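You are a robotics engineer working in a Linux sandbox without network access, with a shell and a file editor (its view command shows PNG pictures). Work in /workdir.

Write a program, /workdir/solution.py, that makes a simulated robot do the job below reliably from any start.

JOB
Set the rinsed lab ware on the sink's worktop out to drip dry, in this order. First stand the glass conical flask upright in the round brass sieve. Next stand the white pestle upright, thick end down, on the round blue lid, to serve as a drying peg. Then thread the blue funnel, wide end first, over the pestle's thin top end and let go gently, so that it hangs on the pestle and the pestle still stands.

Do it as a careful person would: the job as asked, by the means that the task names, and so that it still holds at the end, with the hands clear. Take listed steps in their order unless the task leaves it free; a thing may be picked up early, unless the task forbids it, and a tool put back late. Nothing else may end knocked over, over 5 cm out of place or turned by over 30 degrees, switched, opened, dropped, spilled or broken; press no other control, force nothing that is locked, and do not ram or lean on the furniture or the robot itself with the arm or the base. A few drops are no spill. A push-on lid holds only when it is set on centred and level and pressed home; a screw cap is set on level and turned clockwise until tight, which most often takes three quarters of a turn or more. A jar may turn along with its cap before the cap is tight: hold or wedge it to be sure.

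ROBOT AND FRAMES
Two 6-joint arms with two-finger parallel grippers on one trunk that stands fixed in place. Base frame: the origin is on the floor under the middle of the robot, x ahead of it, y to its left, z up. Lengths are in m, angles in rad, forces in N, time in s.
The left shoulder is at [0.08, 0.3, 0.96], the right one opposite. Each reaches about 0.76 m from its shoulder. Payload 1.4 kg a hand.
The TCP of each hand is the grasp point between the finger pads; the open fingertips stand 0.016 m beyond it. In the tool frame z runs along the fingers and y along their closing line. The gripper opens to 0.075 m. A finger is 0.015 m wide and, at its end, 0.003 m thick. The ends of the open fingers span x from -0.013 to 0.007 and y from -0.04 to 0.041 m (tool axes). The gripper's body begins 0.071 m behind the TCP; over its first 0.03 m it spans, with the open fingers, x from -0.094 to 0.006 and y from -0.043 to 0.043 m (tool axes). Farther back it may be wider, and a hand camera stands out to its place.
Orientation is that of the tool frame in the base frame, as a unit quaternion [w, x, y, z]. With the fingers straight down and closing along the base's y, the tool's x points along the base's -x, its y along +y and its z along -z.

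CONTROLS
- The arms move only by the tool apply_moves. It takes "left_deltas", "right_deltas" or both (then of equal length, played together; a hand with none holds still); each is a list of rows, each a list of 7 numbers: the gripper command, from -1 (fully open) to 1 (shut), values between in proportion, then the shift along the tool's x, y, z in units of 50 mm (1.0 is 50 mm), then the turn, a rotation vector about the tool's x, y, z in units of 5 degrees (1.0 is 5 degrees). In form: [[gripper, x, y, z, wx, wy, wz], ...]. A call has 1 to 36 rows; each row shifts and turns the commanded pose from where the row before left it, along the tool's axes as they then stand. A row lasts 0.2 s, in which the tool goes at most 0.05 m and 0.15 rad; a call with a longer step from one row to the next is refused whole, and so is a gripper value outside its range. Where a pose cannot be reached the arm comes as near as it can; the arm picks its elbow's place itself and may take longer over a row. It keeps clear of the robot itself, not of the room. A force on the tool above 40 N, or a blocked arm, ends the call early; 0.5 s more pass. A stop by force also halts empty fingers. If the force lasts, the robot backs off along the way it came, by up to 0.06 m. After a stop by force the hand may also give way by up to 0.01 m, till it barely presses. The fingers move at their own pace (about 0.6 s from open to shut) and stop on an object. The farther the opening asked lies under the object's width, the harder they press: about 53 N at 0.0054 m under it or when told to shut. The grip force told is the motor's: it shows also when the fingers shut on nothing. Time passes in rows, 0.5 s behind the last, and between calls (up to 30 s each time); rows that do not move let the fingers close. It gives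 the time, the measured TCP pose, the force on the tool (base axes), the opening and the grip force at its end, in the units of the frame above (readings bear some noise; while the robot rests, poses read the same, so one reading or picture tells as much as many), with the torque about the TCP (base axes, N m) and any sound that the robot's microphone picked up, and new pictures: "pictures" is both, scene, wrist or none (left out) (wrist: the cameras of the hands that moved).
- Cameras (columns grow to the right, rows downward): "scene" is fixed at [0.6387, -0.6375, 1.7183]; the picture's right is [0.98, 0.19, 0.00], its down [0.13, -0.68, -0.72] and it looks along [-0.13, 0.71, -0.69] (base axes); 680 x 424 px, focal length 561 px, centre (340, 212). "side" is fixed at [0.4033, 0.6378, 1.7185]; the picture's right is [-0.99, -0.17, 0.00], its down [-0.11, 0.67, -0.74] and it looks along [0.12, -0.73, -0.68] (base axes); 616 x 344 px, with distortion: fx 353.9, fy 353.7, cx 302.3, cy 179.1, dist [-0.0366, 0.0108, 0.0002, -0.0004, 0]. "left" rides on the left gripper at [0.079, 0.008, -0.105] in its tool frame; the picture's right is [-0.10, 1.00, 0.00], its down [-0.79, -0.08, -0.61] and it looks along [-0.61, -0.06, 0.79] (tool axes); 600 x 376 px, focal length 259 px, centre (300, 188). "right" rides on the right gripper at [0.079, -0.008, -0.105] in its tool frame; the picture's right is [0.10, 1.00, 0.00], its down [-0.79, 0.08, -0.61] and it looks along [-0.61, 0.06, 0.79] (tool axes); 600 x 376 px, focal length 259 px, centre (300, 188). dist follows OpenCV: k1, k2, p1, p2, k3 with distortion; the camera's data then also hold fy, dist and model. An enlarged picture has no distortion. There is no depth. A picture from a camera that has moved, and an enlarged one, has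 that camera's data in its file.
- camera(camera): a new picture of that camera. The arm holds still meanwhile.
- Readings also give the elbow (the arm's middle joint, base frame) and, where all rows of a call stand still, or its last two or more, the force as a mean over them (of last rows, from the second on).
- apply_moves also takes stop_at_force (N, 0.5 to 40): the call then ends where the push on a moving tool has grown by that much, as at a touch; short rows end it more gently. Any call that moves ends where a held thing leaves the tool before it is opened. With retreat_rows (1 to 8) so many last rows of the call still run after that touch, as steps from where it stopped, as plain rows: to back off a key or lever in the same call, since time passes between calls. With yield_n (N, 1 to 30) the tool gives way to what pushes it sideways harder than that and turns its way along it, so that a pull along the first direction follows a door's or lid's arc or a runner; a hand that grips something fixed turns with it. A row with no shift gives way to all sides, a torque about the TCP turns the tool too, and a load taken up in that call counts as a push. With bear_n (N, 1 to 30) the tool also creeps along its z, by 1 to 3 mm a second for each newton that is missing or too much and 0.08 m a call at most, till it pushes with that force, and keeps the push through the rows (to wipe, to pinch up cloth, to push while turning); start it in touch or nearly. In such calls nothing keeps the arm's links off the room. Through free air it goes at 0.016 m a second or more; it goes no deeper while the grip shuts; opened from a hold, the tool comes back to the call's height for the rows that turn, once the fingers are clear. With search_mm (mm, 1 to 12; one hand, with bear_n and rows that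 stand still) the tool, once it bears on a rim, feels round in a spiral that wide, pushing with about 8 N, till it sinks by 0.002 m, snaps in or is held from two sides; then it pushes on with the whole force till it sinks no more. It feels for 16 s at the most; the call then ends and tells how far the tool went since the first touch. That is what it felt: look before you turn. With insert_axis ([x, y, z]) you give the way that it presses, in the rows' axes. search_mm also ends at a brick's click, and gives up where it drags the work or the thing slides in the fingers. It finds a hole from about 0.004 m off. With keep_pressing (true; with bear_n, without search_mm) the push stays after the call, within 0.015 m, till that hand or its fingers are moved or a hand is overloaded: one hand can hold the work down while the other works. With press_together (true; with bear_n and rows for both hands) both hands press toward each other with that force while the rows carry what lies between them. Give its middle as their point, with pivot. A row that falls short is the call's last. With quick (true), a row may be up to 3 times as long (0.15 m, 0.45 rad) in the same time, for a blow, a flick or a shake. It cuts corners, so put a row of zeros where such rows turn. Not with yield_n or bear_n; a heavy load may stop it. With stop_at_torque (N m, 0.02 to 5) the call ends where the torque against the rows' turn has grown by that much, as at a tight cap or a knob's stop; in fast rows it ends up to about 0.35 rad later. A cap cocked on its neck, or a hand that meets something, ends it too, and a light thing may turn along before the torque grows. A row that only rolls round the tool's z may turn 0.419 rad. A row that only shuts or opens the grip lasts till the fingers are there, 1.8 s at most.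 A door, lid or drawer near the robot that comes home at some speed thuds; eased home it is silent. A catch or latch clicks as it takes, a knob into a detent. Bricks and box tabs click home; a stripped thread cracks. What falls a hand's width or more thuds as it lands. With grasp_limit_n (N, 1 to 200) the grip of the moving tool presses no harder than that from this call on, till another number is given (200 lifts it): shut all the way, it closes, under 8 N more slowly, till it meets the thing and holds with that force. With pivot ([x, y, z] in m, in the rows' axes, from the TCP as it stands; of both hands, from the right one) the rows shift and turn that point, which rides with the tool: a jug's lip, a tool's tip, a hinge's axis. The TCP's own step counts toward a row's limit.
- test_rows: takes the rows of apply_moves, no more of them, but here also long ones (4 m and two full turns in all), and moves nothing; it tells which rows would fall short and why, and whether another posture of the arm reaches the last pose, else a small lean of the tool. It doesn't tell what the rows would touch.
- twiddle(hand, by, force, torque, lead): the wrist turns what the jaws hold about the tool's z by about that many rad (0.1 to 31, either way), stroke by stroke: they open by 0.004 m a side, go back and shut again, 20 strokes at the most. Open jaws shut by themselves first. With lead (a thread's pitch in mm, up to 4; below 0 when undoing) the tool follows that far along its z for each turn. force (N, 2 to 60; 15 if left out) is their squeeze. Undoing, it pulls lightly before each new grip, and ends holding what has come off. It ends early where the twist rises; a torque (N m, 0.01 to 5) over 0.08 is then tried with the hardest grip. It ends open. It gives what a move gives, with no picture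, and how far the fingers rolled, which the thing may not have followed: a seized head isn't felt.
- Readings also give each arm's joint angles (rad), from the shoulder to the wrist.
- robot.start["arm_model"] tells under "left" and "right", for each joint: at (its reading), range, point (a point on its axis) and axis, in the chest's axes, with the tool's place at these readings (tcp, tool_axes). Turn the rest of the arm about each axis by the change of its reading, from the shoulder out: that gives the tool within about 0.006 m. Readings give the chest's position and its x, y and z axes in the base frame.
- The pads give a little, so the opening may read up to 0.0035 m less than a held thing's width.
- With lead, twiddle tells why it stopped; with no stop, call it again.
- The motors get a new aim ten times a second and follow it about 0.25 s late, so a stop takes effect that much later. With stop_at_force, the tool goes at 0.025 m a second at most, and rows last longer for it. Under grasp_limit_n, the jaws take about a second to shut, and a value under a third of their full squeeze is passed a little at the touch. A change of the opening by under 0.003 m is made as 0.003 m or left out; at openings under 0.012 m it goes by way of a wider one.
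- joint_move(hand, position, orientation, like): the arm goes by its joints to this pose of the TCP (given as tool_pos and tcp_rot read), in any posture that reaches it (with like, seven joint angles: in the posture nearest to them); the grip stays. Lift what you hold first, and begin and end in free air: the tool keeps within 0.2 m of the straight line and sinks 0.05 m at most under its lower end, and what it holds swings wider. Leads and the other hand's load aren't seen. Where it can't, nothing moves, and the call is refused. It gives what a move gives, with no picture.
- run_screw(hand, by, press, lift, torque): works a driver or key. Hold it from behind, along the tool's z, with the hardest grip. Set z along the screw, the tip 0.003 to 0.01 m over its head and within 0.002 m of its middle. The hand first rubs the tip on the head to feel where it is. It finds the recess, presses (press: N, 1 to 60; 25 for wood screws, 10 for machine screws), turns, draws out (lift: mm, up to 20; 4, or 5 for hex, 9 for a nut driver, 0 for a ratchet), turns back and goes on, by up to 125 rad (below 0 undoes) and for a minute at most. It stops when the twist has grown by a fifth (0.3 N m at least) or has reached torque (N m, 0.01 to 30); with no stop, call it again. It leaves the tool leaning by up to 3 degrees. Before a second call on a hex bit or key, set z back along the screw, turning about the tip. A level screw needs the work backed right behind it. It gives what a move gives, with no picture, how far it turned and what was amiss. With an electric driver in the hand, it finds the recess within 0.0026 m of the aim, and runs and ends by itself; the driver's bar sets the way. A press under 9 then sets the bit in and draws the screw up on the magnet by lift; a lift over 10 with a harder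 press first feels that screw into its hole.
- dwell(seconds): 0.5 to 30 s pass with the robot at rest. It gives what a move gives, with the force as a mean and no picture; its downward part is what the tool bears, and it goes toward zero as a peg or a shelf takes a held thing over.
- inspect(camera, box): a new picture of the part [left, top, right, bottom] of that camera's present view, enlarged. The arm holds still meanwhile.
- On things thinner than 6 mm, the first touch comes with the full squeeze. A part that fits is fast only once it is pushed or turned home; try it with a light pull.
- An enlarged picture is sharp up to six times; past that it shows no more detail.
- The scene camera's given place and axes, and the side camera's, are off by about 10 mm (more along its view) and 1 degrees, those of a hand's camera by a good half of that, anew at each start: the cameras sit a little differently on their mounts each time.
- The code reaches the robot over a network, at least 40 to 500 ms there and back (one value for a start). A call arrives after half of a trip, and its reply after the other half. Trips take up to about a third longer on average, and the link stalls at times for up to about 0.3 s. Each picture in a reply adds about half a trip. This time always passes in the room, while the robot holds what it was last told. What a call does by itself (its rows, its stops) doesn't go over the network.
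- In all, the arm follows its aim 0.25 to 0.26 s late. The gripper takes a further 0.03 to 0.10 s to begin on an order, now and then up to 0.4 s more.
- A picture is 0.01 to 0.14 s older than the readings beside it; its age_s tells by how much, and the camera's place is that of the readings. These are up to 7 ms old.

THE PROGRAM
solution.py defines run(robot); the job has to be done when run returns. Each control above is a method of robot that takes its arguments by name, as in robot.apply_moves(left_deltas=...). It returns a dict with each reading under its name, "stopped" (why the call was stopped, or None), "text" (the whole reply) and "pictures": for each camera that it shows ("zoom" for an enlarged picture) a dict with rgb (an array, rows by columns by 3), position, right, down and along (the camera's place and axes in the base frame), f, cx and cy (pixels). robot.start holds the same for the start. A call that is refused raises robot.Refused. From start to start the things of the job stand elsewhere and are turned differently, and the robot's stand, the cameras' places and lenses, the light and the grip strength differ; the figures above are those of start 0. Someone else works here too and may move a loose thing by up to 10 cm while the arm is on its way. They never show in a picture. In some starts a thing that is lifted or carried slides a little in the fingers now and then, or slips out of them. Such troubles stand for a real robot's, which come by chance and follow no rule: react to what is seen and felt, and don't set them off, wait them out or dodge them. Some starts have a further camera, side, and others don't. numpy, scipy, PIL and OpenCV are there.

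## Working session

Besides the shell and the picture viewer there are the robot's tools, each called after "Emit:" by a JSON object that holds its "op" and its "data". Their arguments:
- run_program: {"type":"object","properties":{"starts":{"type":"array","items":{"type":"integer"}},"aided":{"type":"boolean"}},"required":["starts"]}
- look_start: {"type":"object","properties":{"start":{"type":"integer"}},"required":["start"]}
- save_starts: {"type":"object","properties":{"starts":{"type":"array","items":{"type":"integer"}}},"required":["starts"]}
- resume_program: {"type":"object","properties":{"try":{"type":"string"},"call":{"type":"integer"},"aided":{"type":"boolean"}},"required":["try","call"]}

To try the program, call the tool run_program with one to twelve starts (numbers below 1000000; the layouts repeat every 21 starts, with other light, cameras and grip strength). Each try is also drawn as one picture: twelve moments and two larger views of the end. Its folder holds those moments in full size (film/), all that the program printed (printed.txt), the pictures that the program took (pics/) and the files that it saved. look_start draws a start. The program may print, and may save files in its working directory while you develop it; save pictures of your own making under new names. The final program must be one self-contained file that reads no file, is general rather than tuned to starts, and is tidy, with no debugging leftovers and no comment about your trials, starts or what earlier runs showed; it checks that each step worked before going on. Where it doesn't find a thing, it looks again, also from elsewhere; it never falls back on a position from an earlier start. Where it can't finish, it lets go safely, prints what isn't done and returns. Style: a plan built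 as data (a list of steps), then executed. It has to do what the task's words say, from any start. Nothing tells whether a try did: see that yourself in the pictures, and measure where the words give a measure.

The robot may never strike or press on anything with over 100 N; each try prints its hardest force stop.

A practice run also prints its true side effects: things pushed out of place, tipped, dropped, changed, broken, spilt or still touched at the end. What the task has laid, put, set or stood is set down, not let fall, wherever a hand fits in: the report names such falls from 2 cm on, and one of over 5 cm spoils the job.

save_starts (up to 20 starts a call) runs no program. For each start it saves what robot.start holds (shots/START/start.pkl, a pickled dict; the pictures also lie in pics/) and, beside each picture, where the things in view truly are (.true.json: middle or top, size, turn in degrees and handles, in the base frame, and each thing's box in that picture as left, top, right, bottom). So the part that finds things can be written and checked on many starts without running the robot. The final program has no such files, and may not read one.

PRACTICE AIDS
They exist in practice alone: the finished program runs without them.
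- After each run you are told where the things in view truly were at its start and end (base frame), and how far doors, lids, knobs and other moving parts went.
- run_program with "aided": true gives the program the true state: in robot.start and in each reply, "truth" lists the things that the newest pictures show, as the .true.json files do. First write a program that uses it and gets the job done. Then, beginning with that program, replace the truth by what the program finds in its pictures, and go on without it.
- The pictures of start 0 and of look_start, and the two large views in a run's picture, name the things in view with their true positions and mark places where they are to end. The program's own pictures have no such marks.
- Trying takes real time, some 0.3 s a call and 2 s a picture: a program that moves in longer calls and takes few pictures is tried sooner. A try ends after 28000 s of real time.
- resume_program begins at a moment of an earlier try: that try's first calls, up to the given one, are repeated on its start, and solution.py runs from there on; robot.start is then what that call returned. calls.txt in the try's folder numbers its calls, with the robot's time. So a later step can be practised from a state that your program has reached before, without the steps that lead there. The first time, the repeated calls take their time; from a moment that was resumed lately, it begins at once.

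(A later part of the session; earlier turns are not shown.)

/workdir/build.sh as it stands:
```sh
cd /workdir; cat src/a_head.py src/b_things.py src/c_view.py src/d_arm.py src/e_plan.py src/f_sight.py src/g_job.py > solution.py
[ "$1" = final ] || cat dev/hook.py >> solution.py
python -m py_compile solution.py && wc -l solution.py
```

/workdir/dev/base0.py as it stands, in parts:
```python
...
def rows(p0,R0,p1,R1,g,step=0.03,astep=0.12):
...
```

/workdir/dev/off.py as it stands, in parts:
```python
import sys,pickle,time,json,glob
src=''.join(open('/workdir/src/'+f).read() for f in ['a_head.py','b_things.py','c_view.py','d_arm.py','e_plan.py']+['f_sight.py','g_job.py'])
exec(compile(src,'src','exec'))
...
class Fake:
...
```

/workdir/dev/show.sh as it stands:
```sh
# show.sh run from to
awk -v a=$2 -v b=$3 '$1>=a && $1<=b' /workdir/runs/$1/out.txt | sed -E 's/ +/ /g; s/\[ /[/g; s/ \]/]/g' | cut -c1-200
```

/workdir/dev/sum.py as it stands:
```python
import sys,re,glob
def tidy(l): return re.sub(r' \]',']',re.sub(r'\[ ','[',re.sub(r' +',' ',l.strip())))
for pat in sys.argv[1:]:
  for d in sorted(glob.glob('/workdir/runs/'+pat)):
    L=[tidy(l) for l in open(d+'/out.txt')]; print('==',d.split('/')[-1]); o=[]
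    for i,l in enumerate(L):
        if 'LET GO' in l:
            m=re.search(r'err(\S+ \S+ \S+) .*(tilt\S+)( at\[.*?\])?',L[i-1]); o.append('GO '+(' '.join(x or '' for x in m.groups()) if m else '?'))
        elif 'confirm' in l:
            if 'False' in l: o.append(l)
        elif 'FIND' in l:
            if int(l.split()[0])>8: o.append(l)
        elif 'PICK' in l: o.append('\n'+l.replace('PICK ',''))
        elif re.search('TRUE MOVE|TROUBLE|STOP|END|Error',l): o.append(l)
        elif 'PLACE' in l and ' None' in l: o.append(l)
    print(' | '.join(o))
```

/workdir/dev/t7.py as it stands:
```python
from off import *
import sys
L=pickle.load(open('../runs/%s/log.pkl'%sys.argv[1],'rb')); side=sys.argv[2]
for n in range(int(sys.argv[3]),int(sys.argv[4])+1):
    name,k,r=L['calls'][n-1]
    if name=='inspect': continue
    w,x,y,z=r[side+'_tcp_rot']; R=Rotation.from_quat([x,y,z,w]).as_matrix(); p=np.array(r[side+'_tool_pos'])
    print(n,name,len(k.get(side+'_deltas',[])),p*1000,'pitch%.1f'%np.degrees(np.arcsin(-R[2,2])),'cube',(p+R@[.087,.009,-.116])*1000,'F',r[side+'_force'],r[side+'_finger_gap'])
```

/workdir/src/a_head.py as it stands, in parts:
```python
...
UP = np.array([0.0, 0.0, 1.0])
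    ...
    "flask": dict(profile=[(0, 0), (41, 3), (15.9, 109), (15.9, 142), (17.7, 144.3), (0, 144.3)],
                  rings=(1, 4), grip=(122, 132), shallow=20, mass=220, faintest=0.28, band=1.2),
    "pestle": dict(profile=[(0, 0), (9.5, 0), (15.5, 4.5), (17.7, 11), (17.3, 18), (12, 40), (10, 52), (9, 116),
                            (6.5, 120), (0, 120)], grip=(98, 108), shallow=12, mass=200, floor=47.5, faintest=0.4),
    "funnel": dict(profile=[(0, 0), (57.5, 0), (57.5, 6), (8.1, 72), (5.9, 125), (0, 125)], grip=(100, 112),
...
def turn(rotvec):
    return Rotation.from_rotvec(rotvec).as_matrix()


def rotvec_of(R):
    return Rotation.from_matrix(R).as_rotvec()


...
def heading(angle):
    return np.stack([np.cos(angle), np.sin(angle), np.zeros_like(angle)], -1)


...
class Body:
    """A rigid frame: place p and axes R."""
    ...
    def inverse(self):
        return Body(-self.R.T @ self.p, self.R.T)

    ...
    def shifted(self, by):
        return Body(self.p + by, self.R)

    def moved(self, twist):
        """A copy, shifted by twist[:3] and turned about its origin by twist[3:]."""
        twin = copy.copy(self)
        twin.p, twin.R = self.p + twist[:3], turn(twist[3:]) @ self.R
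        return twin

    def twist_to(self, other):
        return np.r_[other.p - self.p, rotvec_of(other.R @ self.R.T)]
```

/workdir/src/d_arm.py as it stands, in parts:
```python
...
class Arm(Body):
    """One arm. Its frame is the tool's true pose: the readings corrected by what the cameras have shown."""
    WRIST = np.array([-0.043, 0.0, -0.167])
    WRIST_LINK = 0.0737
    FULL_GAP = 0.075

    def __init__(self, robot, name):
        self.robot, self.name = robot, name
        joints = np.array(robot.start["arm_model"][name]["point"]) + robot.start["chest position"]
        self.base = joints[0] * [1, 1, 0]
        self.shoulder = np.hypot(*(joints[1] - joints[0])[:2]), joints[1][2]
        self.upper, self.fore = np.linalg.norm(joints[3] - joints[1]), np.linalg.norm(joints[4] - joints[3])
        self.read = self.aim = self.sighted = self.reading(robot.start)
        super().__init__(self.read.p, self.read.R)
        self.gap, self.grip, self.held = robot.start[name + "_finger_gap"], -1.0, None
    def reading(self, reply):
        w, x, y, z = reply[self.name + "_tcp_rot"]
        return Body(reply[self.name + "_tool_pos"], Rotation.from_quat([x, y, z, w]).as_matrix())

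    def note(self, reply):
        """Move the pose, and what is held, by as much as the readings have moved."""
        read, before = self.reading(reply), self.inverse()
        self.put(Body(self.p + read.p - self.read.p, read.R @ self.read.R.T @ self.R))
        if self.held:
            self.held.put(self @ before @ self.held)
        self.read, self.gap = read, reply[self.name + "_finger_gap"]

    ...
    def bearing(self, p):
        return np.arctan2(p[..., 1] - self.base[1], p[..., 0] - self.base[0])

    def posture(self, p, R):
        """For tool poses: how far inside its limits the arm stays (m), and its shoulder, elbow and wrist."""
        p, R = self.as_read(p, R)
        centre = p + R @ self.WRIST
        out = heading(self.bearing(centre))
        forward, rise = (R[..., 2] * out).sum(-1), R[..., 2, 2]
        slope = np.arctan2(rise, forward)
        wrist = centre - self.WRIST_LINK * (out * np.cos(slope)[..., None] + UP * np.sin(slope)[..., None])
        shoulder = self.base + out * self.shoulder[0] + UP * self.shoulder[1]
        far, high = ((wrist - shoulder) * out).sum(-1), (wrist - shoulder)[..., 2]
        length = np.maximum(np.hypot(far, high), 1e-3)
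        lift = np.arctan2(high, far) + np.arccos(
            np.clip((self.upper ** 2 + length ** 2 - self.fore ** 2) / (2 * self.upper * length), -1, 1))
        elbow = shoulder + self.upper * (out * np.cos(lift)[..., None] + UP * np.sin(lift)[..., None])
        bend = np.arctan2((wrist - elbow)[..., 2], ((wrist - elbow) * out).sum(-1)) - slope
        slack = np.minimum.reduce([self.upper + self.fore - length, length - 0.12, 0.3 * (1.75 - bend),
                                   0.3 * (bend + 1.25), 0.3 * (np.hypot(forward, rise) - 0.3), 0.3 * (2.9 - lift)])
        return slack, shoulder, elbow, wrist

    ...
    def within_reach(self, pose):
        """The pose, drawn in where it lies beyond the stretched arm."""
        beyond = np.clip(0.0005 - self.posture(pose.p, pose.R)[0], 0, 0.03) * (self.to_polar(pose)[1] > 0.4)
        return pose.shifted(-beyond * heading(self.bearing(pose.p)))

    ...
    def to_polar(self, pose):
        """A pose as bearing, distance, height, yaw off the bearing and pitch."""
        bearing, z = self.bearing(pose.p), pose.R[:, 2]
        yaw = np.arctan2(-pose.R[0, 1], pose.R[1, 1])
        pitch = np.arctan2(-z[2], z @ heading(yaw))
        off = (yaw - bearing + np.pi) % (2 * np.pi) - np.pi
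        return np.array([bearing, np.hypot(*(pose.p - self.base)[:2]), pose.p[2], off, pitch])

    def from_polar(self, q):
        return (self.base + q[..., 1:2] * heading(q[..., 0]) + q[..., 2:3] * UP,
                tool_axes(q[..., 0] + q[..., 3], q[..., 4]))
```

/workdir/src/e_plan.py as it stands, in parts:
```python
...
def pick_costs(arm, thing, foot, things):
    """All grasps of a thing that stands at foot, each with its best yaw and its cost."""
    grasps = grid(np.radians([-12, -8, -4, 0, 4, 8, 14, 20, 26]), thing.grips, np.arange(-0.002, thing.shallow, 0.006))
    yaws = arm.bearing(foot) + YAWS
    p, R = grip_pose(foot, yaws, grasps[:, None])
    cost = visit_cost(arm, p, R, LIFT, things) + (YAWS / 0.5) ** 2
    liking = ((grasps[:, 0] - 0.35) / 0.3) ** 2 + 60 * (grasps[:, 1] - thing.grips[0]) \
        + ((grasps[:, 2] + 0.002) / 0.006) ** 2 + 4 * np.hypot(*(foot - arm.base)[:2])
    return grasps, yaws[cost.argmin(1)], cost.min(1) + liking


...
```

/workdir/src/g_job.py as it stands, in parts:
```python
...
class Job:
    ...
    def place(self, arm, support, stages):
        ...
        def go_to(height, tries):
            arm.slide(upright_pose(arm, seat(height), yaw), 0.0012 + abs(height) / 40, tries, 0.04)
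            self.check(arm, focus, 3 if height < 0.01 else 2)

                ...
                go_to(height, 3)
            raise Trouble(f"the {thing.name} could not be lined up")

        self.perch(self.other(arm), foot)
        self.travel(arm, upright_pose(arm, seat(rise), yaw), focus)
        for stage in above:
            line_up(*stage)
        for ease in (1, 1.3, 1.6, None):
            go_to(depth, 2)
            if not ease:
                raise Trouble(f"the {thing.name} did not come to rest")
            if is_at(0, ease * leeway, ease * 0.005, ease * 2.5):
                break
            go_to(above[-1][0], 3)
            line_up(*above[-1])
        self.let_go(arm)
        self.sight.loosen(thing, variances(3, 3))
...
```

Emit:
{"op": "run_program", "data": {"starts": [19,5,12,31,9,17,3,6], "aided": true}}

```text
start 19: the program ran to its end; ended at 136 s after 120 calls; force stops 0; side effects: none; picture: runs/011_start19/film.png
truly, at the start (base frame, m): conical flask middle [0.784, 0.025, 0.982], turned 75.0 degrees; test sieve middle [0.57, 0.193, 0.937], turned -97.0 degrees; porcelain pestle middle [0.777, -0.129, 0.97], turned -123.0 degrees; quicklime tub lid middle [0.573, -0.03, 0.916], turned -180.0 degrees; funnel middle [0.661, -0.227, 0.972], turned -172.0 degrees
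truly, at the end (base frame, m): conical flask middle [0.797, 0.018, 0.982], turned 88.0 degrees; test sieve middle [0.565, 0.198, 0.937], turned -101.0 degrees; porcelain pestle middle [0.777, -0.129, 0.97], turned -123.0 degrees; quicklime tub lid middle [0.573, -0.03, 0.916], turned -180.0 degrees; funnel middle [0.661, -0.227, 0.972], turned -172.0 degrees
truly, parts that move: lime remover bottle trigger turns from 0 (shut) to 20 (open) degrees: -0 at the start, -0 to -0 on the way, -0 at the end
the left arm did not get where it should
the fingers did not shut on the flask
the flask has moved
the flask cannot be taken to the sieve from where it is
the flask cannot be taken to the sieve from where it is
the flask cannot be taken to the sieve from where it is
Not done: stand the flask upright in the sieve
Not done: stand the pestle upright on the lid
Not done: hang the funnel on the pestle

start 5: the program ran to its end; ended at 47 s after 83 calls; force stops 0; side effects: none; picture: runs/011_start5/film.png
truly, at the start (base frame, m): conical flask middle [0.807, 0.125, 0.982], turned -48.0 degrees; test sieve middle [0.618, 0.28, 0.937], turned 2.0 degrees; porcelain pestle middle [0.792, -0.116, 0.97], turned 104.0 degrees; quicklime tub lid middle [0.628, 0.081, 0.916], turned 178.0 degrees; funnel middle [0.604, -0.086, 0.972], turned -171.0 degrees
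truly, at the end (base frame, m): conical flask middle [0.89, 0.133, 0.982], turned -47.0 degrees; test sieve middle [0.618, 0.28, 0.937], turned 2.0 degrees; porcelain pestle middle [0.792, -0.116, 0.97], turned 104.0 degrees; quicklime tub lid middle [0.628, 0.081, 0.916], turned 178.0 degrees; funnel middle [0.604, -0.086, 0.972], turned -171.0 degrees
truly, parts that move: lime remover bottle trigger turns from 0 (shut) to 20 (open) degrees: -0 at the start, -0 to -0 on the way, -0 at the end
the flask has moved
the flask cannot be taken to the sieve from where it is
the flask cannot be taken to the sieve from where it is
the flask cannot be taken to the sieve from where it is
Not done: stand the flask upright in the sieve
Not done: stand the pestle upright on the lid
Not done: hang the funnel on the pestle

start 12: the program ran to its end; ended at 60 s after 68 calls; force stops 0; side effects: none; picture: runs/011_start12/film.png
truly, at the start (base frame, m): conical flask middle [0.828, -0.218, 0.982], turned 117.0 degrees; test sieve middle [0.76, 0.094, 0.935], turned 89.0 degrees; porcelain pestle middle [0.599, -0.257, 0.97], turned -158.0 degrees; quicklime tub lid middle [0.541, -0.05, 0.916], turned -33.0 degrees; funnel middle [0.467, -0.197, 0.972], turned 135.0 degrees
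truly, at the end (base frame, m): conical flask middle [0.881, -0.193, 0.982], turned 116.0 degrees; test sieve middle [0.76, 0.094, 0.935], turned 89.0 degrees; porcelain pestle middle [0.599, -0.257, 0.97], turned -158.0 degrees; quicklime tub lid middle [0.541, -0.05, 0.916], turned -33.0 degrees; funnel middle [0.467, -0.197, 0.972], turned 135.0 degrees
truly, parts that move: lime remover bottle trigger turns from 0 (shut) to 20 (open) degrees: -0 at the start, -0 to -0 on the way, -0 at the end
the flask has moved
the flask cannot be taken to the sieve from where it is
the flask cannot be taken to the sieve from where it is
the flask cannot be taken to the sieve from where it is
Not done: stand the flask upright in the sieve
Not done: stand the pestle upright on the lid
Not done: hang the funnel on the pestle

start 31: the program ran to its end; ended at 220 s after 242 calls; force stops 0; side effects: none; picture: runs/011_start31/film.png
truly, at the start (base frame, m): conical flask middle [0.831, 0.216, 0.982], turned 99.0 degrees; test sieve middle [0.721, 0.396, 0.937], turned 135.0 degrees; porcelain pestle middle [0.747, 0.096, 0.97], turned 139.0 degrees; quicklime tub lid middle [0.561, 0.25, 0.916], turned -128.0 degrees; funnel middle [0.512, 0.034, 0.972], turned 123.0 degrees; lime remover bottle middle [0.736, -0.128, 1.045], turned 135.0 degrees; cupboard door middle [0.493, 0.3, 0.515], turned to 0.0 degrees (shut 0.0, open 94.0)
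truly, at the end (base frame, m): conical flask middle [0.706, 0.394, 0.994], turned 114.0 degrees; test sieve middle [0.721, 0.396, 0.937], turned 135.0 degrees; porcelain pestle middle [0.561, 0.25, 0.974], turned 151.0 degrees; quicklime tub lid middle [0.561, 0.25, 0.916], turned -128.0 degrees; funnel middle [0.552, 0.255, 1.025], turned 149.0 degrees
truly, parts that move: cupboard door turns from 0 (shut) to 94 (open) degrees: 0 at the start, 0 to 0 on the way, 0 at the end; lime remover bottle trigger turns from 0 (shut) to 20 (open) degrees: -0 at the start, -0 to -0 on the way, -0 at the end; tap lever turns from 0 (shut) to 40 (open) degrees: -0 at the start, -0 to -0 on the way, -0 at the end; tap spout turns from 0 (shut) to 60 (open) degrees: 0 at the start, 0 to 0 on the way, 0 at the end

start 9: the program ran to its end; ended at 282 s after 325 calls; force stops 0; side effects: none; picture: runs/011_start9/film.png
truly, at the start (base frame, m): conical flask middle [0.789, -0.137, 0.982], turned -117.0 degrees; test sieve middle [0.757, 0.141, 0.935], turned -53.0 degrees; porcelain pestle middle [0.646, -0.233, 0.97], turned -64.0 degrees; quicklime tub lid middle [0.606, -0.002, 0.916], turned 135.0 degrees; funnel middle [0.464, -0.084, 0.972], turned -59.0 degrees; lime remover bottle middle [0.748, -0.398, 1.045], turned 135.0 degrees
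truly, at the end (base frame, m): conical flask middle [0.744, 0.145, 0.992], turned -89.0 degrees; test sieve middle [0.757, 0.141, 0.935], turned -53.0 degrees; porcelain pestle middle [0.607, -0.002, 0.974], turned -21.0 degrees; quicklime tub lid middle [0.606, -0.002, 0.916], turned 135.0 degrees; funnel middle [0.612, -0.011, 1.026], turned -60.0 degrees
truly, parts that move: lime remover bottle trigger turns from 0 (shut) to 20 (open) degrees: -0 at the start, -0 to -0 on the way, -0 at the end

start 17: the program ran to its end; ended at 315 s after 247 calls; force stops 0; side effects: none; picture: runs/011_start17/film.png
truly, at the start (base frame, m): conical flask middle [0.781, -0.223, 0.982], turned 44.0 degrees; test sieve middle [0.755, 0.053, 0.937], turned 40.0 degrees; porcelain pestle middle [0.554, -0.248, 0.97], turned 54.0 degrees; quicklime tub lid middle [0.586, -0.063, 0.916], turned 135.0 degrees; funnel middle [0.437, -0.172, 0.972], turned -92.0 degrees
truly, at the end (base frame, m): conical flask middle [0.73, 0.04, 0.994], turned 43.0 degrees; test sieve middle [0.755, 0.053, 0.937], turned 40.0 degrees; porcelain pestle middle [0.588, -0.062, 0.974], turned 49.0 degrees; quicklime tub lid middle [0.587, -0.063, 0.916], turned 135.0 degrees; funnel middle [0.588, -0.072, 1.025], turned -89.0 degrees
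truly, parts that move: lime remover bottle trigger turns from 0 (shut) to 20 (open) degrees: -0 at the start, -0 to -0 on the way, -0 at the end

start 3: the program ran to its end; ended at 215 s after 268 calls; force stops 0; side effects: none; picture: runs/011_start3/film.png
truly, at the start (base frame, m): conical flask middle [0.773, 0.102, 0.982], turned 68.0 degrees; test sieve middle [0.572, 0.192, 0.937], turned -95.0 degrees; porcelain pestle middle [0.731, -0.077, 0.97], turned -95.0 degrees; quicklime tub lid middle [0.593, -0.03, 0.916], turned -180.0 degrees; funnel middle [0.568, -0.208, 0.972], turned 44.0 degrees
truly, at the end (base frame, m): conical flask middle [0.559, 0.196, 0.994], turned 60.0 degrees; test sieve middle [0.572, 0.192, 0.937], turned -95.0 degrees; porcelain pestle middle [0.596, -0.029, 0.974], turned -86.0 degrees; quicklime tub lid middle [0.596, -0.029, 0.916], turned 180.0 degrees; funnel middle [0.6, -0.02, 1.026], turned 69.0 degrees
truly, parts that move: lime remover bottle trigger turns from 0 (shut) to 20 (open) degrees: -0 at the start, -0 to -0 on the way, -0 at the end
the flask has moved

start 6: the program ran to its end; ended at 194 s after 250 calls; force stops 0; side effects: none; picture: runs/011_start6/film.png
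truly, at the start (base frame, m): conical flask middle [0.747, -0.075, 0.982], turned 46.0 degrees; test sieve middle [0.697, 0.131, 0.937], turned 53.0 degrees; porcelain pestle middle [0.561, -0.272, 0.97], turned -47.0 degrees; quicklime tub lid middle [0.545, -0.022, 0.916], turned 135.0 degrees; funnel middle [0.433, -0.131, 0.972], turned -62.0 degrees; lime remover bottle middle [0.686, -0.418, 1.045], turned 135.0 degrees
truly, at the end (base frame, m): conical flask middle [0.671, 0.115, 0.994], turned 61.0 degrees; test sieve middle [0.697, 0.131, 0.937], turned 53.0 degrees; porcelain pestle middle [0.546, -0.021, 0.974], turned -41.0 degrees; quicklime tub lid middle [0.545, -0.022, 0.916], turned 135.0 degrees; funnel middle [0.551, -0.03, 1.026], turned -58.0 degrees
truly, parts that move: lime remover bottle trigger turns from 0 (shut) to 20 (open) degrees: -0 at the start, -0 to -0 on the way, -0 at the end
```

```bash
cd /workdir; python dev/sum.py '011*' | sed 's/the flask cannot be taken to the sieve from where it is/DEADEND/g' | cut -c1-420
```

```text
== 011_start12

30 flask right r0.777 pitch0 [122. 16.] yaw10 | 37 TRUE MOVE flask [53. 25. 0.] tilt 0 to [881. -193. 982.] hands [708, 193] | 47 TROUBLE the flask has moved | 47 TROUBLE DEADEND | 47 FIND ['flask'] 0.13 | 55 TROUBLE DEADEND | 55 FIND ['flask'] 0.13 | 63 TROUBLE DEADEND | 68 END sim 58 real 153 cpu 20 pics 60
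== 011_start17

30 flask right r0.723 pitch0 [122. 4.] yaw20 | GO [-1.6 1.5 1.9] tilt0.9/2  at[-24.8 -12. 1.4] | 
109 pestle right r0.494 pitch20 [98. -2.] yaw0 | GO [0.6 -0.6 -2.5] tilt0.5/1  at[1.1 0.5 -1.5] | 
173 funnel right r0.401 pitch20 [100. -2.] yaw0 | GO [0.3 0.7 0.6] tilt0.2/0  at[0.1 0.9 2.6] | 247 END sim 312 real 580 cpu 36 pics 155
== 011_start19

30 flask left r0.775 pitch-8 [132. 16.] yaw10 | 61 TROUBLE the left arm did not get where it should | GO ? | 
64 flask left r0.776 pitch-12 [132. 16.] yaw10 | 84 TRUE MOVE flask [13. -7. 0.] tilt 0 to [797. 18. 982.] hands [58, 587] | 84 TROUBLE the fingers did not shut on the flask | GO ? | 87 TRUE MOVE sieve [-5. 5. 0.] tilt 1 to [565. 198. 937.] hands [273, 524] | 
87 flask left r0.776 pitch-12 [132. 16.] yaw10 | 98 TROUBLE the flask has moved | 98 TROUBLE DEADEND | 98 FIND ['flask'] 0.13 | 106 TROUBLE DEADEND | 106 FIND ['flask'] 0.13 | 114 TROUBLE DEADEND | 120 END sim 134 real 267 cpu 37 pics 80
== 011_start3

30 flask left r0.747 pitch14 [122. 16.] yaw0 | 41 TRUE MOVE flask [-51. -64. 0.] tilt 0 to [722. 38. 982.] hands [150, 606] | 53 confirm flask False [777.9 95.2 909.9] true [721. 37. 982.] | 53 TROUBLE the flask has moved | 53 FIND ['flask'] 0.13 | 61 confirm flask False [725.9 31.2 910.] true [721. 37. 982.] | 63 FIND ['flask'] 0.65 | 
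71 flask left r0.718 pitch8 [122. -2.] yaw20 | GO [0.3 -1.4 -1.4] tilt0.6/1  at[-12.1 2.5 -0.9] | 
135 pestle right r0.709 pitch14 [98. -2.] yaw0 | GO [0.5 0.1 -1.2] tilt0.7/1  at[0.1 0.5 -0.2] | 
200 funnel right r0.511 pitch20 [100. -2.] yaw0 | GO [-0.8 0.2 0.3] tilt0.3/0  at[-0.2 0.1 2.3] | 268 END sim 213 real 493 cpu 41 pics 179
== 011_start31

30 flask left r0.773 pitch-4 [132. 16.] yaw0 | GO [0.2 0.2 -0.5] tilt0.9/0  at[-12.9 -0.4 0.] | 
97 pestle left r0.714 pitch14 [98. -2.] yaw0 | GO [0.1 0.1 -2.5] tilt0.9/2  at[0.1 0.9 -1.5] | 
172 funnel left r0.532 pitch20 [100. -2.] yaw0 | GO [1.3 0.2 0.7] tilt0.8/1  at[2.7 -0. 2.7] | 242 END sim 219 real 485 cpu 35 pics 151
== 011_start5

30 flask left r0.769 pitch-8 [132. 10.] yaw10 | 41 TRUE MOVE flask [83. 8. 0.] tilt 0 to [890. 133. 982.] hands [155, 647] | 53 confirm flask False [808.1 122.1 909.8] true [890. 133. 982.] | 53 TROUBLE the flask has moved | 53 FIND ['flask'] 0.13 | 61 TROUBLE DEADEND | 61 FIND ['flask'] 0.13 | 69 TROUBLE DEADEND | 69 FIND ['flask'] 0.13 | 77 TROUBLE DEADEND | 83 END sim 46 real 142 cpu 16 pics 72
== 011_start6

30 flask right r0.724 pitch-4 [132. -2.] yaw0 | GO [0.7 -0.4 -0.] tilt0.7/1  at[-24.9 -15.8 4.5] | 91 TRUE MOVE flask [0. 0. -5.] tilt 1 to [671. 115. 994.] hands [431, 61] | 
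97 pestle right r0.501 pitch26 [98. -2.] yaw0 | GO [0.3 -0.2 -2.7] tilt0.2/0  at[0.5 0.8 -1.7] | 
176 funnel right r0.409 pitch20 [100. -2.] yaw0 | GO [0.9 -1.4 1.4] tilt0.4/0  at[1. -0.9 3.4] | 250 END sim 193 real 463 cpu 37 pics 158
== 011_start9

30 flask right r0.749 pitch-4 [132. -2.] yaw0 | GO [-0.6 -0.2 -0.6] tilt0.5/1  | 
91 flask left r0.708 pitch8 [122. -2.] yaw0 | GO [-0.6 -0.4 0.4] tilt0.6/1  at[-12.9 4.5 0.9] | 
175 pestle right r0.593 pitch26 [98. -2.] yaw0 | GO [-0.3 -0.4 -1.9] tilt0.7/0  at[1. 0.3 -0.9] | 
251 funnel right r0.459 pitch14 [100. -2.] yaw0 | GO [1.8 -0.6 1.6] tilt0.4/1  at[2.2 -0.7 3.6] | 325 END sim 281 real 624 cpu 57 pics 200
```

```bash
cd /workdir; sh dev/show.sh 011_start19 40 90 | cut -c1-180; grep -h PLACE runs/011*/out.txt | grep flask; cd dev; python t7.py 011_start19 left 46 86 | cut -c1-130
```

```text
 40 ri:si21,fu31,li36,fl15,pe8 le:fu13,fl15,pe29 arm[-9. -1. 7.][0.9 -3.6 -1.]
 45 sc:fl34 si:fl24,pe-11 ri:fl26 le:fl7 flask err[-0.4 0.7 0.9] sd[1.1 1.9 0.6] tilt0.0/0 arm[-9. 1. 10.][0.9 -3.7 -0.8]
 49 sc:pe1 si:fu23,fl16,pe0 ri:fu10,fl9,pe19 le:pe24 pestle err[1.6 -0.5 0.3] sd[1.5 1.9 0.6] tilt0.2/0 arm[-10. 0. 10.][0.6 -2.9 -0.8]
 49 again flask left r0.776 pitch-12 [132. 16.] yaw10
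 50 slide miss [-1.5 -1.8 -2.6 0.1 0.4 -0.1] lead [1.7 1.5 -7.8 0.1 0.2 0.3]
 53 slide miss [-0.6 -0. 0.2 -0. 0.6 -0.1] lead [1.3 3.2 -3.7 0.3 0.5 0.1]
 55 sc:fl29 le:fl11,pe10 flask err[0. 0.5 0.9] sd[1.4 2. 0.7] tilt0.0/0 arm[-12. 2. 11.][0.3 -2.7 -0.5]
 61 TROUBLE the left arm did not get where it should
 61 LET GO
 64 PICK flask left r0.776 pitch-12 [132. 16.] yaw10
 69 sc:fl33 si:fl31,pe0 ri:fl18 le:fl10 flask err[0.1 0.7 0.9] sd[1.4 2.1 0.7] tilt0.0/0 arm[-11. 4. 10.][0.2 -2.6 -0.5]
 69 again flask left r0.776 pitch-12 [132. 16.] yaw10
 70 slide miss [-0.2 -0. -3.1 -0.2 0.3 -0.3] lead [-0.5 -2.5 -1.2 -0.5 -0.1 -0.1]
 73 slide miss [-0.5 -0.6 0.2 0.1 0.2 0.3] lead [2.1 1.1 -10.9 0.5 0.6 0.2]
 75 sc:fl29 le:fl11,pe10 flask err[0.1 0.8 0.9] sd[1.5 2.1 0.7] tilt0.0/0 arm[-13. 2. 12.][0.1 -2.5 -0.5]
 81 slide miss [0.8 -0.6 4.6 -0.2 -0.4 -0.1] lead [0.2 2.1 -1.8 0.5 1.1 0.1]
 83 sc:fl28 le:fl2,pe8 flask err[0.1 0.9 0.9] sd[1.6 2.2 0.7] tilt0.0/0 arm[-17. 3. 15.][0.4 -2.7 -0.9]
 84 TRUE MOVE flask [13. -7. 0.] tilt 0 to [797. 18. 982.] hands [58, 587]
 84 TROUBLE the fingers did not shut on the flask
 84 LET GO
 87 TRUE MOVE sieve [-5. 5. 0.] tilt 1 to [565. 198. 937.] hands [273, 524]
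 87 PICK flask left r0.776 pitch-12 [132. 16.] yaw10
 90 ri:si22,fu31,li36,fl-16,pe12 le:fl10,pe23 arm[-18. 8. 12.][0.2 -2.1 -0.5]
 65 PLACE flask sieve gap35.0 [ -0.4 119.4   3.2]
101 PLACE flask sieve gap35.1 [ 15.7 119.7  -8.8]
 65 PLACE flask sieve gap35.3 [ -3.7 123.8   8.9]
 57 PLACE flask sieve gap36.3 [ -0.9 135.   -1.6]
 58 PLACE flask sieve gap36.2 [ -4.4 133.4  -1.4]
127 PLACE flask sieve gap35.5 [  7.1 132.6  -2.2]
50 apply_moves 4 [ 718.5   43.9 1031.6] pitch13.9 cube [588.831  76.991 975.059] F [-2.0, 1.0, 1.0] 0.075
51 apply_moves 8 [ 750.5   35.  1023.3] pitch2.6 cube [634.216  65.548 941.747] F [-6.8, 3.0, -0.5] 0.075
52 apply_moves 3 [ 752.    34.7 1030.7] pitch1.0 cube [637.907  64.613 945.882] F [-3.4, 0.9, 1.8] 0.075
53 apply_moves 3 [ 752.    35.7 1028.8] pitch1.1 cube [637.828  66.091 944.259] F [-8.6, 2.8, -0.9] 0.075
56 apply_moves 7 [ 783.    28.6 1006.9] pitch-7.1 cube [682.065  57.02  906.349] F [5.1, -3.0, -1.9] 0.075
57 apply_moves 3 [ 782.8   28.7 1022. ] pitch-9.4 cube [685.87   55.975 917.278] F [6.5, -3.5, -0.8] 0.075
58 apply_moves 3 [ 781.8   29.9 1036.7] pitch-10.4 cube [686.639  56.485 930.193] F [-3.0, 0.7, 0.3] 0.075
59 apply_moves 3 [ 781.2   29.9 1047.9] pitch-11.3 cube [687.718  56.069 939.815] F [-3.3, 1.3, 2.4] 0.075
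60 apply_moves 3 [ 782.7   28.5 1018.1] pitch-8.1 cube [683.875  57.665 915.684] F [2.8, -1.5, -2.5] 0.075
61 apply_moves 3 [ 780.8   30.4 1048. ] pitch-10.8 cube [686.399  56.911 940.801] F [-4.8, 1.8, 2.0] 0.075
62 apply_moves 1 [ 781.    30.2 1042.6] pitch-10.2 cube [685.473  57.384 936.574] F [-3.8, 1.7, 2.1] 0.075
63 apply_moves 1 [ 781.    30.3 1042.6] pitch-10.2 cube [685.473  57.484 936.574] F [-3.7, 1.9, 1.4] 0.075
64 apply_moves 11 [ 719.6   44.3 1035.6] pitch14.8 cube [589.28   78.699 981.384] F [-6.1, 2.9, -3.1] 0.075
65 apply_moves 3 [ 719.5   43.4 1029.4] pitch14.5 cube [589.463  77.586 974.377] F [5.7, -3.2, 2.4] 0.075
70 apply_moves 3 [ 718.5   39.1 1031.5] pitch13.8 cube [588.97   72.346 974.731] F [2.3, -0.9, 0.8] 0.075
71 apply_moves 8 [ 750.2   29.2 1031.5] pitch1.7 cube [635.2    59.185 947.943] F [-12.9, 5.7, -1.5] 0.075
72 apply_moves 3 [ 752.1   31.9 1035.1] pitch0.5 cube [638.938  62.224 949.188] F [-8.4, 2.3, 1.1] 0.075
73 apply_moves 3 [ 753.2   33.3 1028.2] pitch1.2 cube [639.239  64.548 943.687] F [1.9, -1.9, 2.9] 0.075
76 apply_moves 7 [ 783.4   27.9 1011.3] pitch-7.5 cube [683.421  57.42  910.114] F [0.3, -1.9, -0.1] 0.075
77 apply_moves 3 [ 783.3   28.6 1022.5] pitch-10.4 cube [688.265  55.763 916.027] F [5.5, -1.6, -0.3] 0.075
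78 apply_moves 3 [ 780.6   30.4 1053.5] pitch-12.2 cube [688.572  55.857 944.007] F [-3.7, 1.2, 2.9] 0.075
79 apply_moves 3 [ 783.1   28.3 1008.2] pitch-6.8 cube [682.009  58.185 908.232] F [1.6, -1.1, -1.2] 0.075
80 apply_moves 3 [ 780.3   31.  1058.4] pitch-12.3 cube [688.531  56.142 948.617] F [-3.8, 1.6, 2.6] 0.075
81 apply_moves 3 [ 783.4   29.1 1022.4] pitch-9.2 cube [686.144  56.995 918.145] F [4.8, -2.4, -0.8] 0.075
84 apply_moves 1 [ 782.8   29.8 1024.3] pitch-8.6 cube [684.529  58.047 921.096] F [-0.6, -1.0, 1.1] 0.0
85 apply_moves 1 [ 782.8   29.6 1025.3] pitch-9.1 cube [685.382  57.497 921.196] F [2.6, -0.4, 0.6] 0.006
86 apply_moves 1 [ 782.5   29.7 1026.1] pitch-9.1 cube [685.132  57.88  922.026] F [-1.5, 0.4, 0.2] 0.075
```

```bash
cd /workdir/dev; cat > jk.py <<'E'
from off import *
def angles(arm,p,R):
    centre=p+R@arm.WRIST; b=arm.bearing(centre); out=heading(b); side=heading(b+np.pi/2)
    z=R[:,2]; slope=np.arctan2(z[2],z@out); yaw=np.arcsin(z@side)
    link=out*np.cos(slope)+UP*np.sin(slope); down=np.cross(side,link)
    roll=np.arctan2(-R[:,1]@down,R[:,0]@down)
    w=centre-arm.WRIST_LINK*link-(arm.base+out*arm.shoulder[0]+UP*arm.shoulder[1]); L=np.hypot(w@out,w[2])
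    c=lambda a,b_,o:np.arccos(np.clip((a*a+b_*b_-o*o)/(2*a*b_),-1,1))
    lift=np.arctan2(w[2],w@out)+c(arm.upper,L,arm.fore); el=np.pi-c(arm.upper,arm.fore,L)
    return np.array([b,lift,el,lift-el-slope,yaw,roll]),L
def track(run):
    L=pickle.load(open('../runs/%s/log.pkl'%run,'rb')); arms={s:Arm(Fake(L['start']),s) for s in('left','right')}
    held={}
    for n,side,rp,rR,p,R,h,lead,T in L['rows']: held[n]=h
    for n,(name,k,r) in enumerate(L['calls'],1):
        if name!='apply_moves': continue
        for s,a in arms.items():
            if s+'_deltas' in k:
                for row in k[s+'_deltas']: a.aim=a.aim@Body(np.array(row[1:4])*.05,turn(np.radians(5*np.array(row[4:]))))
                a.read=a.reading(r)
                if r['stopped']: a.aim=a.read
                yield n,a,np.array(r[s+'_joint angles'])[[0,1,3,4,5,6]],r[s+'_finger_gap']
if __name__=='__main__':
    import sys
    for n,a,q,gap in track(sys.argv[1]):
        if int(sys.argv[2])<=n<=int(sys.argv[3]):
            qa,La=angles(a,a.aim.p,a.aim.R); qr,Lr=angles(a,a.read.p,a.read.R)
            print(n,a.name[0],'aim',qa,'lead',(qa-qr)*1000//1,'chk',(qr+q*[1,1,-1,-1,1,1]),'%.1f'%(1e3*(a.upper+a.fore-La)))
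E
python jk.py 011_start19 1 86 | sed -E 's/ +/ /g; s/\[ /[/g; s/ \]/]/g; s/\.([] ])/\1/g'
```

```text
3 l aim [-0.007 1.78 1.076 1.754 -0 0] lead [-6 1 -2 2 2 -2] chk [0.001 1.577 -0.233 0.24 1.569 -0] 72.9
4 l aim [-0.575 1.878 1.189 1.639 -0 -0] lead [-3 2 0 -10 5 0] chk [-0.001 1.577 -0.234 0.239 1.561 -0.002] 88.5
5 r aim [-0.002 1.78 1.076 1.754 0 -0] lead [6 -5 -15 12 -7 6] chk [-0.015 1.575 -0.237 0.24 1.572 -0.012] 72.9
6 r aim [0.434 1.878 1.188 1.639 0 -0] lead [-5 5 4 -6 4 -4] chk [0.874 1.575 -0.237 0.242 1.569 0.003] 88.4
31 r aim [0.57 1.862 1.19 1.643 0.027 -0.029] lead [-6 -5 4 -3 13 -14] chk [1.15 1.577 -0.233 0.238 1.569 -0.033] 88.7
32 l aim [-0.577 1.422 1.161 0.98 0.118 -0.092] lead [7 -9 0 -19 4 3] chk [-0.001 1.575 -0.234 0.24 1.798 -0.001] 84.6
35 l aim [-0.518 1.161 1.066 0.62 0.184 -0.092] lead [2 -9 -6 -16 4 4] chk [-0.002 1.576 -0.232 0.236 1.928 -0] 71.6
38 l aim [-0.48 0.92 0.853 0.471 0.231 -0.075] lead [3 0 11 -24 4 5] chk [0 1.576 -0.228 0.235 2.024 -0.001] 46.2
41 l aim [-0.429 0.612 0.496 0.388 0.254 -0.048] lead [6 -6 14 -24 0 2] chk [0 1.575 -0.227 0.231 2.078 0] 15.8
50 l aim [-0.423 0.608 0.554 0.307 0.248 -0.046] lead [2 -8 14 -18 1 -1] chk [0 1.577 -0.227 0.232 2.065 -0.001] 19.6
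51 l aim [-0.418 0.481 0.521 -0.007 0.249 0.006] lead [4 -9 3 -25 -1 4] chk [-0 1.576 -0.227 0.231 2.07 -0] 17.4
52 l aim [-0.417 0.484 0.519 -0.018 0.247 0.011] lead [5 -6 5 -12 -3 5] chk [-0 1.575 -0.228 0.233 2.069 0] 17.3
53 l aim [-0.415 0.487 0.522 -0.005 0.244 0.012] lead [5 -4 -1 6 -4 1] chk [0 1.575 -0.227 0.232 2.067 0] 17.5
56 l aim [-0.405 0.183 0.101 -0.075 0.224 0.047] lead [6 4 -29 2 -8 4] chk [-0.001 1.596 -0.185 0.206 2.032 -0] 0.7
57 l aim [-0.404 0.186 0.096 -0.098 0.222 0.049] lead [6 -1 -29 8 -8 3] chk [-0.001 1.581 -0.215 0.225 2.028 0.001] 0.6
58 l aim [-0.403 0.192 0.088 -0.081 0.22 0.049] lead [6 -15 -39 24 -8 3] chk [0 1.591 -0.192 0.211 2.025 0.001] 0.5
59 l aim [-0.404 0.183 0.088 -0.07 0.22 0.049] lead [5 -19 2 16 -6 2] chk [0.001 1.594 -0.189 0.212 2.021 -0] 0.5
60 l aim [-0.404 0.178 0.087 -0.045 0.222 0.049] lead [4 -12 -37 35 2 1] chk [0.001 1.601 -0.173 0.203 2.012 -0] 0.5
61 l aim [-0.405 0.186 0.088 -0.058 0.23 0.048] lead [3 -29 -15 23 4 1] chk [-0.001 1.59 -0.195 0.214 2.022 -0] 0.5
62 l aim [-0.405 0.186 0.088 -0.058 0.23 0.048] lead [3 -32 -30 23 6 0] chk [-0.001 1.601 -0.173 0.201 2.02 -0] 0.5
63 l aim [-0.405 0.186 0.088 -0.058 0.23 0.048] lead [3 -33 -33 25 6 0] chk [-0.001 1.602 -0.17 0.2 2.02 -0] 0.5
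64 l aim [-0.426 0.607 0.46 0.399 0.237 -0.052] lead [-5 15 -4 4 4 -6] chk [-0.001 1.579 -0.22 0.228 2.036 0.001] 13.6
65 l aim [-0.428 0.6 0.509 0.344 0.241 -0.052] lead [-5 -1 -3 -6 7 -4] chk [-0.001 1.577 -0.227 0.233 2.037 -0.001] 16.6
70 l aim [-0.436 0.603 0.527 0.321 0.25 -0.057] lead [-4 0 9 -13 -1 -8] chk [-0.002 1.578 -0.224 0.23 2.069 -0] 17.8
71 l aim [-0.426 0.475 0.498 -0.001 0.243 -0.005] lead [2 -9 8 -26 -5 5] chk [-0.001 1.575 -0.23 0.233 2.066 -0] 15.9
72 l aim [-0.419 0.468 0.501 -0.016 0.237 0.008] lead [4 -18 2 -13 -6 5] chk [0 1.575 -0.225 0.23 2.058 0.001] 16.1
73 l aim [-0.418 0.459 0.495 -0.003 0.236 0.008] lead [1 -20 -7 -2 1 4] chk [-0.001 1.573 -0.232 0.236 2.037 0] 15.7
76 l aim [-0.407 0.161 0.088 -0.085 0.225 0.051] lead [2 0 6 -31 2 3] chk [-0 1.593 -0.191 0.213 2.014 0.001] 0.5
77 l aim [-0.407 0.172 0.098 -0.115 0.226 0.05] lead [2 -13 -37 21 3 2] chk [-0.001 1.584 -0.21 0.223 2.017 -0] 0.6
78 l aim [-0.407 0.183 0.087 -0.078 0.227 0.049] lead [2 -34 -19 29 1 1] chk [-0.001 1.598 -0.178 0.204 2.024 0] 0.5
79 l aim [-0.407 0.177 0.087 -0.053 0.226 0.048] lead [2 4 -20 3 3 1] chk [-0.002 1.592 -0.191 0.213 2.016 -0] 0.5
80 l aim [-0.407 0.183 0.088 -0.078 0.227 0.047] lead [2 -31 4 13 -1 0] chk [-0.001 1.587 -0.202 0.22 2.026 -0] 0.5
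81 l aim [-0.406 0.177 0.087 -0.053 0.225 0.047] lead [2 5 -2 28 0 -1] chk [-0.001 1.584 -0.209 0.223 2.019 0] 0.5
84 l aim [-0.406 0.177 0.087 -0.053 0.225 0.047] lead [2 -11 -16 16 0 0] chk [-0.001 1.583 -0.209 0.222 2.019 -0] 0.5
85 l aim [-0.406 0.177 0.087 -0.053 0.225 0.047] lead [2 -13 -26 32 0 0] chk [-0.001 1.586 -0.204 0.217 2.019 -0] 0.5
86 l aim [-0.406 0.177 0.087 -0.053 0.225 0.047] lead [2 -22 -41 38 1 -1] chk [-0.001 1.576 -0.225 0.228 2.015 0.001] 0.5
```

```bash
cd /workdir/dev; python - <<'E' > /tmp/aim.txt
from jk import *
for n,a,q,gap in track('011_start19'):
    if n==53: print('AIM=Body(%s,%s)'%(a.aim.p.tolist(),a.aim.R.tolist()))
E
cd /workdir; cat src/a_head.py src/b_things.py src/c_view.py src/d_arm.py /tmp/aim.txt > solution.py; cat >> solution.py <<'E'
import pickle
def run(robot):
    st=pickle.load(open('/workdir/shots/19/start.pkl','rb')) if 'arm_model' not in robot.start else robot.start
    class F: start=dict(robot.start,arm_model=st['arm_model']); Refused=robot.Refused; apply_moves=staticmethod(robot.apply_moves)
    a=Arm(F,'left'); a.aim=AIM
    b=a.to_polar(a)[0]+0.012
    def go(inside,z,pitch=-9,n=4):
        P=Body(*a.from_polar(np.array([b,0.76,z,0,np.radians(pitch)])))
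        for _ in range(4): P=P.shifted((a.posture(P.p,P.R)[0]-inside/1000)*heading(b))
        tw=a.aim.twist_to(P); rows=[]; aim=a0=a.aim
        for s in np.arange(1,n+1)/n:
            before,aim=aim,a0.moved(s*tw); st=before.inverse()@aim
            rows.append([-1,*(st.p/.05).tolist(),*(np.degrees(rotvec_of(st.R))/5).tolist()])
        r=robot.apply_moves(left_deltas=rows); a.note(r); a.aim=aim
        q=a.to_polar(a); j=r['left_joint angles']
        return '%.0f/%.1f/%.0f[%d %d]'%(q[2]*1000,q[1]*1000,np.degrees(q[4]),j[1]*1000,j[3]*1000)
    for inside in (8,4,2.5,1.5,0.5,-2,-8):
        print(inside,' '.join(go(inside,z,n=8 if i==0 else 3) for i,z in enumerate((1.035,1.045,1.055,1.045,1.035,1.025,1.035))))
E
```

```text
(no output)
```

Emit:
{"op": "resume_program", "data": {"try": "011_start19", "call": 53}}

```text
start 19: the program ran to its end; ended at 127 s after 49 calls; force stops 0; side effects: none; picture: runs/012_start19/film.png
truly, at the start (base frame, m): conical flask middle [0.784, 0.025, 0.982], turned 75.0 degrees; test sieve middle [0.57, 0.193, 0.937], turned -97.0 degrees; porcelain pestle middle [0.777, -0.129, 0.97], turned -123.0 degrees; quicklime tub lid middle [0.573, -0.03, 0.916], turned -180.0 degrees; funnel middle [0.661, -0.227, 0.972], turned -172.0 degrees
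truly, at the end (base frame, m): conical flask middle [0.784, 0.025, 0.982], turned 75.0 degrees; test sieve middle [0.57, 0.193, 0.937], turned -97.0 degrees; porcelain pestle middle [0.777, -0.129, 0.97], turned -123.0 degrees; quicklime tub lid middle [0.573, -0.03, 0.916], turned -180.0 degrees; funnel middle [0.661, -0.227, 0.972], turned -172.0 degrees; lime remover bottle middle [0.954, -0.21, 1.045], turned -180.0 degrees; lime remover bottle trigger middle [0.99, -0.21, 1.135], turned to -0.0 degrees (shut 0.0, open 20.0)
truly, parts that move: lime remover bottle trigger turns from 0 (shut) to 20 (open) degrees: -0 at the start, -0 to -0 on the way, -0 at the end
8 1038/765.4/-8[1232 581] 1039/765.0/-8[1229 586] 1036/764.9/-8[1232 576] 1038/765.5/-8[1236 569] 1043/765.6/-9[1236 571] 1033/766.9/-9[1251 574] 1033/766.3/-9[1244 590]
4 1036/771.2/-9[1316 424] 1029/769.8/-8[1293 487] 1041/768.0/-8[1271 492] 1044/769.0/-9[1283 459] 1040/769.0/-9[1281 485] 1034/770.8/-9[1302 475] 1030/770.3/-8[1295 494]
2.5 1029/772.8/-8[1347 382] 1029/771.8/-8[1328 417] 1048/770.3/-8[1318 374] 1044/770.6/-9[1319 386] 1037/771.9/-9[1328 405] 1038/771.6/-10[1319 429] 1037/771.4/-9[1321 419]
1.5 1027/773.2/-8[1356 367] 1059/770.6/-10[1347 302] 1073/767.7/-11[1318 312] 1031/772.7/-8[1360 342] 1036/772.9/-9[1356 354] 1025/774.1/-8[1365 370] 1033/773.2/-9[1351 372]
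0.5 1043/772.6/-9[1360 326] 1035/772.5/-8[1363 325] 1084/767.0/-12[1330 265] 1081/768.3/-13[1344 262] 1019/774.9/-7[1405 297] 1026/775.8/-10[1407 302] 1058/771.4/-11[1358 302]
-2 1041/772.9/-9[1374 300] 1075/768.9/-12[1347 264] 1062/769.0/-9[1346 271] 1018/774.1/-6[1415 255] 1002/775.2/-5[1403 330] 1045/773.7/-11[1389 284] 1052/772.2/-11[1377 276]
-8 1050/772.6/-10[1381 271] 1009/774.5/-5[1422 264] 1107/763.2/-14[1304 267] 1041/771.9/-8[1354 323] 1041/773.0/-10[1360 339] 1030/774.0/-10[1360 382] 1033/773.7/-9[1367 347]
```

```bash
cd /workdir/dev; cat > t9.py <<'E'
from off import *
import sys
np.set_printoptions(precision=1)
for d in sorted(sum([glob.glob('../runs/'+a) for a in sys.argv[1:]],[])):
    L=pickle.load(open(d+'/log.pkl','rb')); o=[]
    for s,y in (('left',.3),('right',-.3)):
        X=[]
        for n,side,rp,rR,p,R,held,lead,T in L['rows']:
            v=(rp-[.06,y,0])*[1,1,0]; r=np.linalg.norm(v)
            if side==s and r>.64 and 'flask' in T and T['flask'][1] is not None:
                k='lid'; off=T[k][0]-T[k][1]
                X.append([r*1e3,(p-off-rp)@v/r*1e3,(p-off-rp)[2]*1e3])
        if X: X=np.array(X); o.append('%s r%.0f rad%.0f z%.0f'%(s[0],*np.median(X[np.argsort(-X[:,0])[:3]],0)))
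    print(d[8:],o)
E
python t9.py '009*' '010*' '011*'
```

```text
009_start0 ['l r713 rad3 z-10', 'r r657 rad2 z-11']
010_start1 ['l r761 rad3 z-5']
010_start10 ['l r753 rad1 z-12']
010_start12 []
010_start19 ['l r771 rad-18 z14']
010_start4 ['l r737 rad-7 z0', 'r r713 rad-0 z-11']
010_start5 []
011_start12 ['r r678 rad1 z-5']
011_start17 ['r r747 rad2 z-4']
011_start19 ['l r743 rad-14 z12']
011_start3 ['l r707 rad4 z-26', 'r r710 rad-1 z-9']
011_start31 ['l r765 rad2 z-11']
011_start5 ['l r691 rad0 z-8']
011_start6 ['r r740 rad-1 z1']
011_start9 ['l r705 rad4 z-14', 'r r756 rad-8 z8']
```

```bash
cd /workdir; cat > dev/ed.py <<'E'
A,B,C,D,E,F,G=['/workdir/src/'+x+'.py' for x in('a_head','b_things','c_view','d_arm','e_plan','f_sight','g_job')]
def sub(f,a,b,n=1):
    s=open(f).read(); assert s.count(a)>=1,(f,a)
    if n==1: assert s.count(a)==1,(f,a,s.count(a))
    open(f,'w').write(s.replace(a,b))
def between(f,a,b,new):
    s=open(f).read(); assert s.count(a)==1,(f,a); i=s.index(a); j=s.index(b,i+1) if b else len(s)
    open(f,'w').write(s[:i]+new+s[j:])
E
cd dev; python - <<'E'
from ed import *
sub(A,'shallow=20','shallow=14'); sub(A,'shallow=12','shallow=10',0)
sub(D,'''    FULL_GAP = 0.075
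''','''    FULL_GAP = 0.075
    SPARE = 0.003  # this much short of its full length, the arm is still steady
''')
sub(D,'''np.minimum.reduce([self.upper + self.fore - length, length - 0.12, 0.3 * (1.75 - bend),
''','''np.minimum.reduce([self.upper + self.fore - self.SPARE - length, length - 0.12, 0.3 * (1.75 - bend),
''')
sub(D,'np.clip(0.0005 - self.posture','np.clip(-self.posture')
sub(E,'np.arange(-0.002, thing.shallow, 0.006))','np.linspace(-0.002, thing.shallow, 4))')
sub(E,'''        + ((grasps[:, 2] + 0.002) / 0.006) ** 2 + 4''','''        + ((grasps[:, 2] + 0.002) / 0.006) ** 2 + (grasps[:, 2] / thing.shallow) ** 4 * 5 + 4''')
sub(G,'go_to(depth, 2)','go_to(depth, 4)')
E
cd ..; sh build.sh
```

```text
1260 solution.py
```

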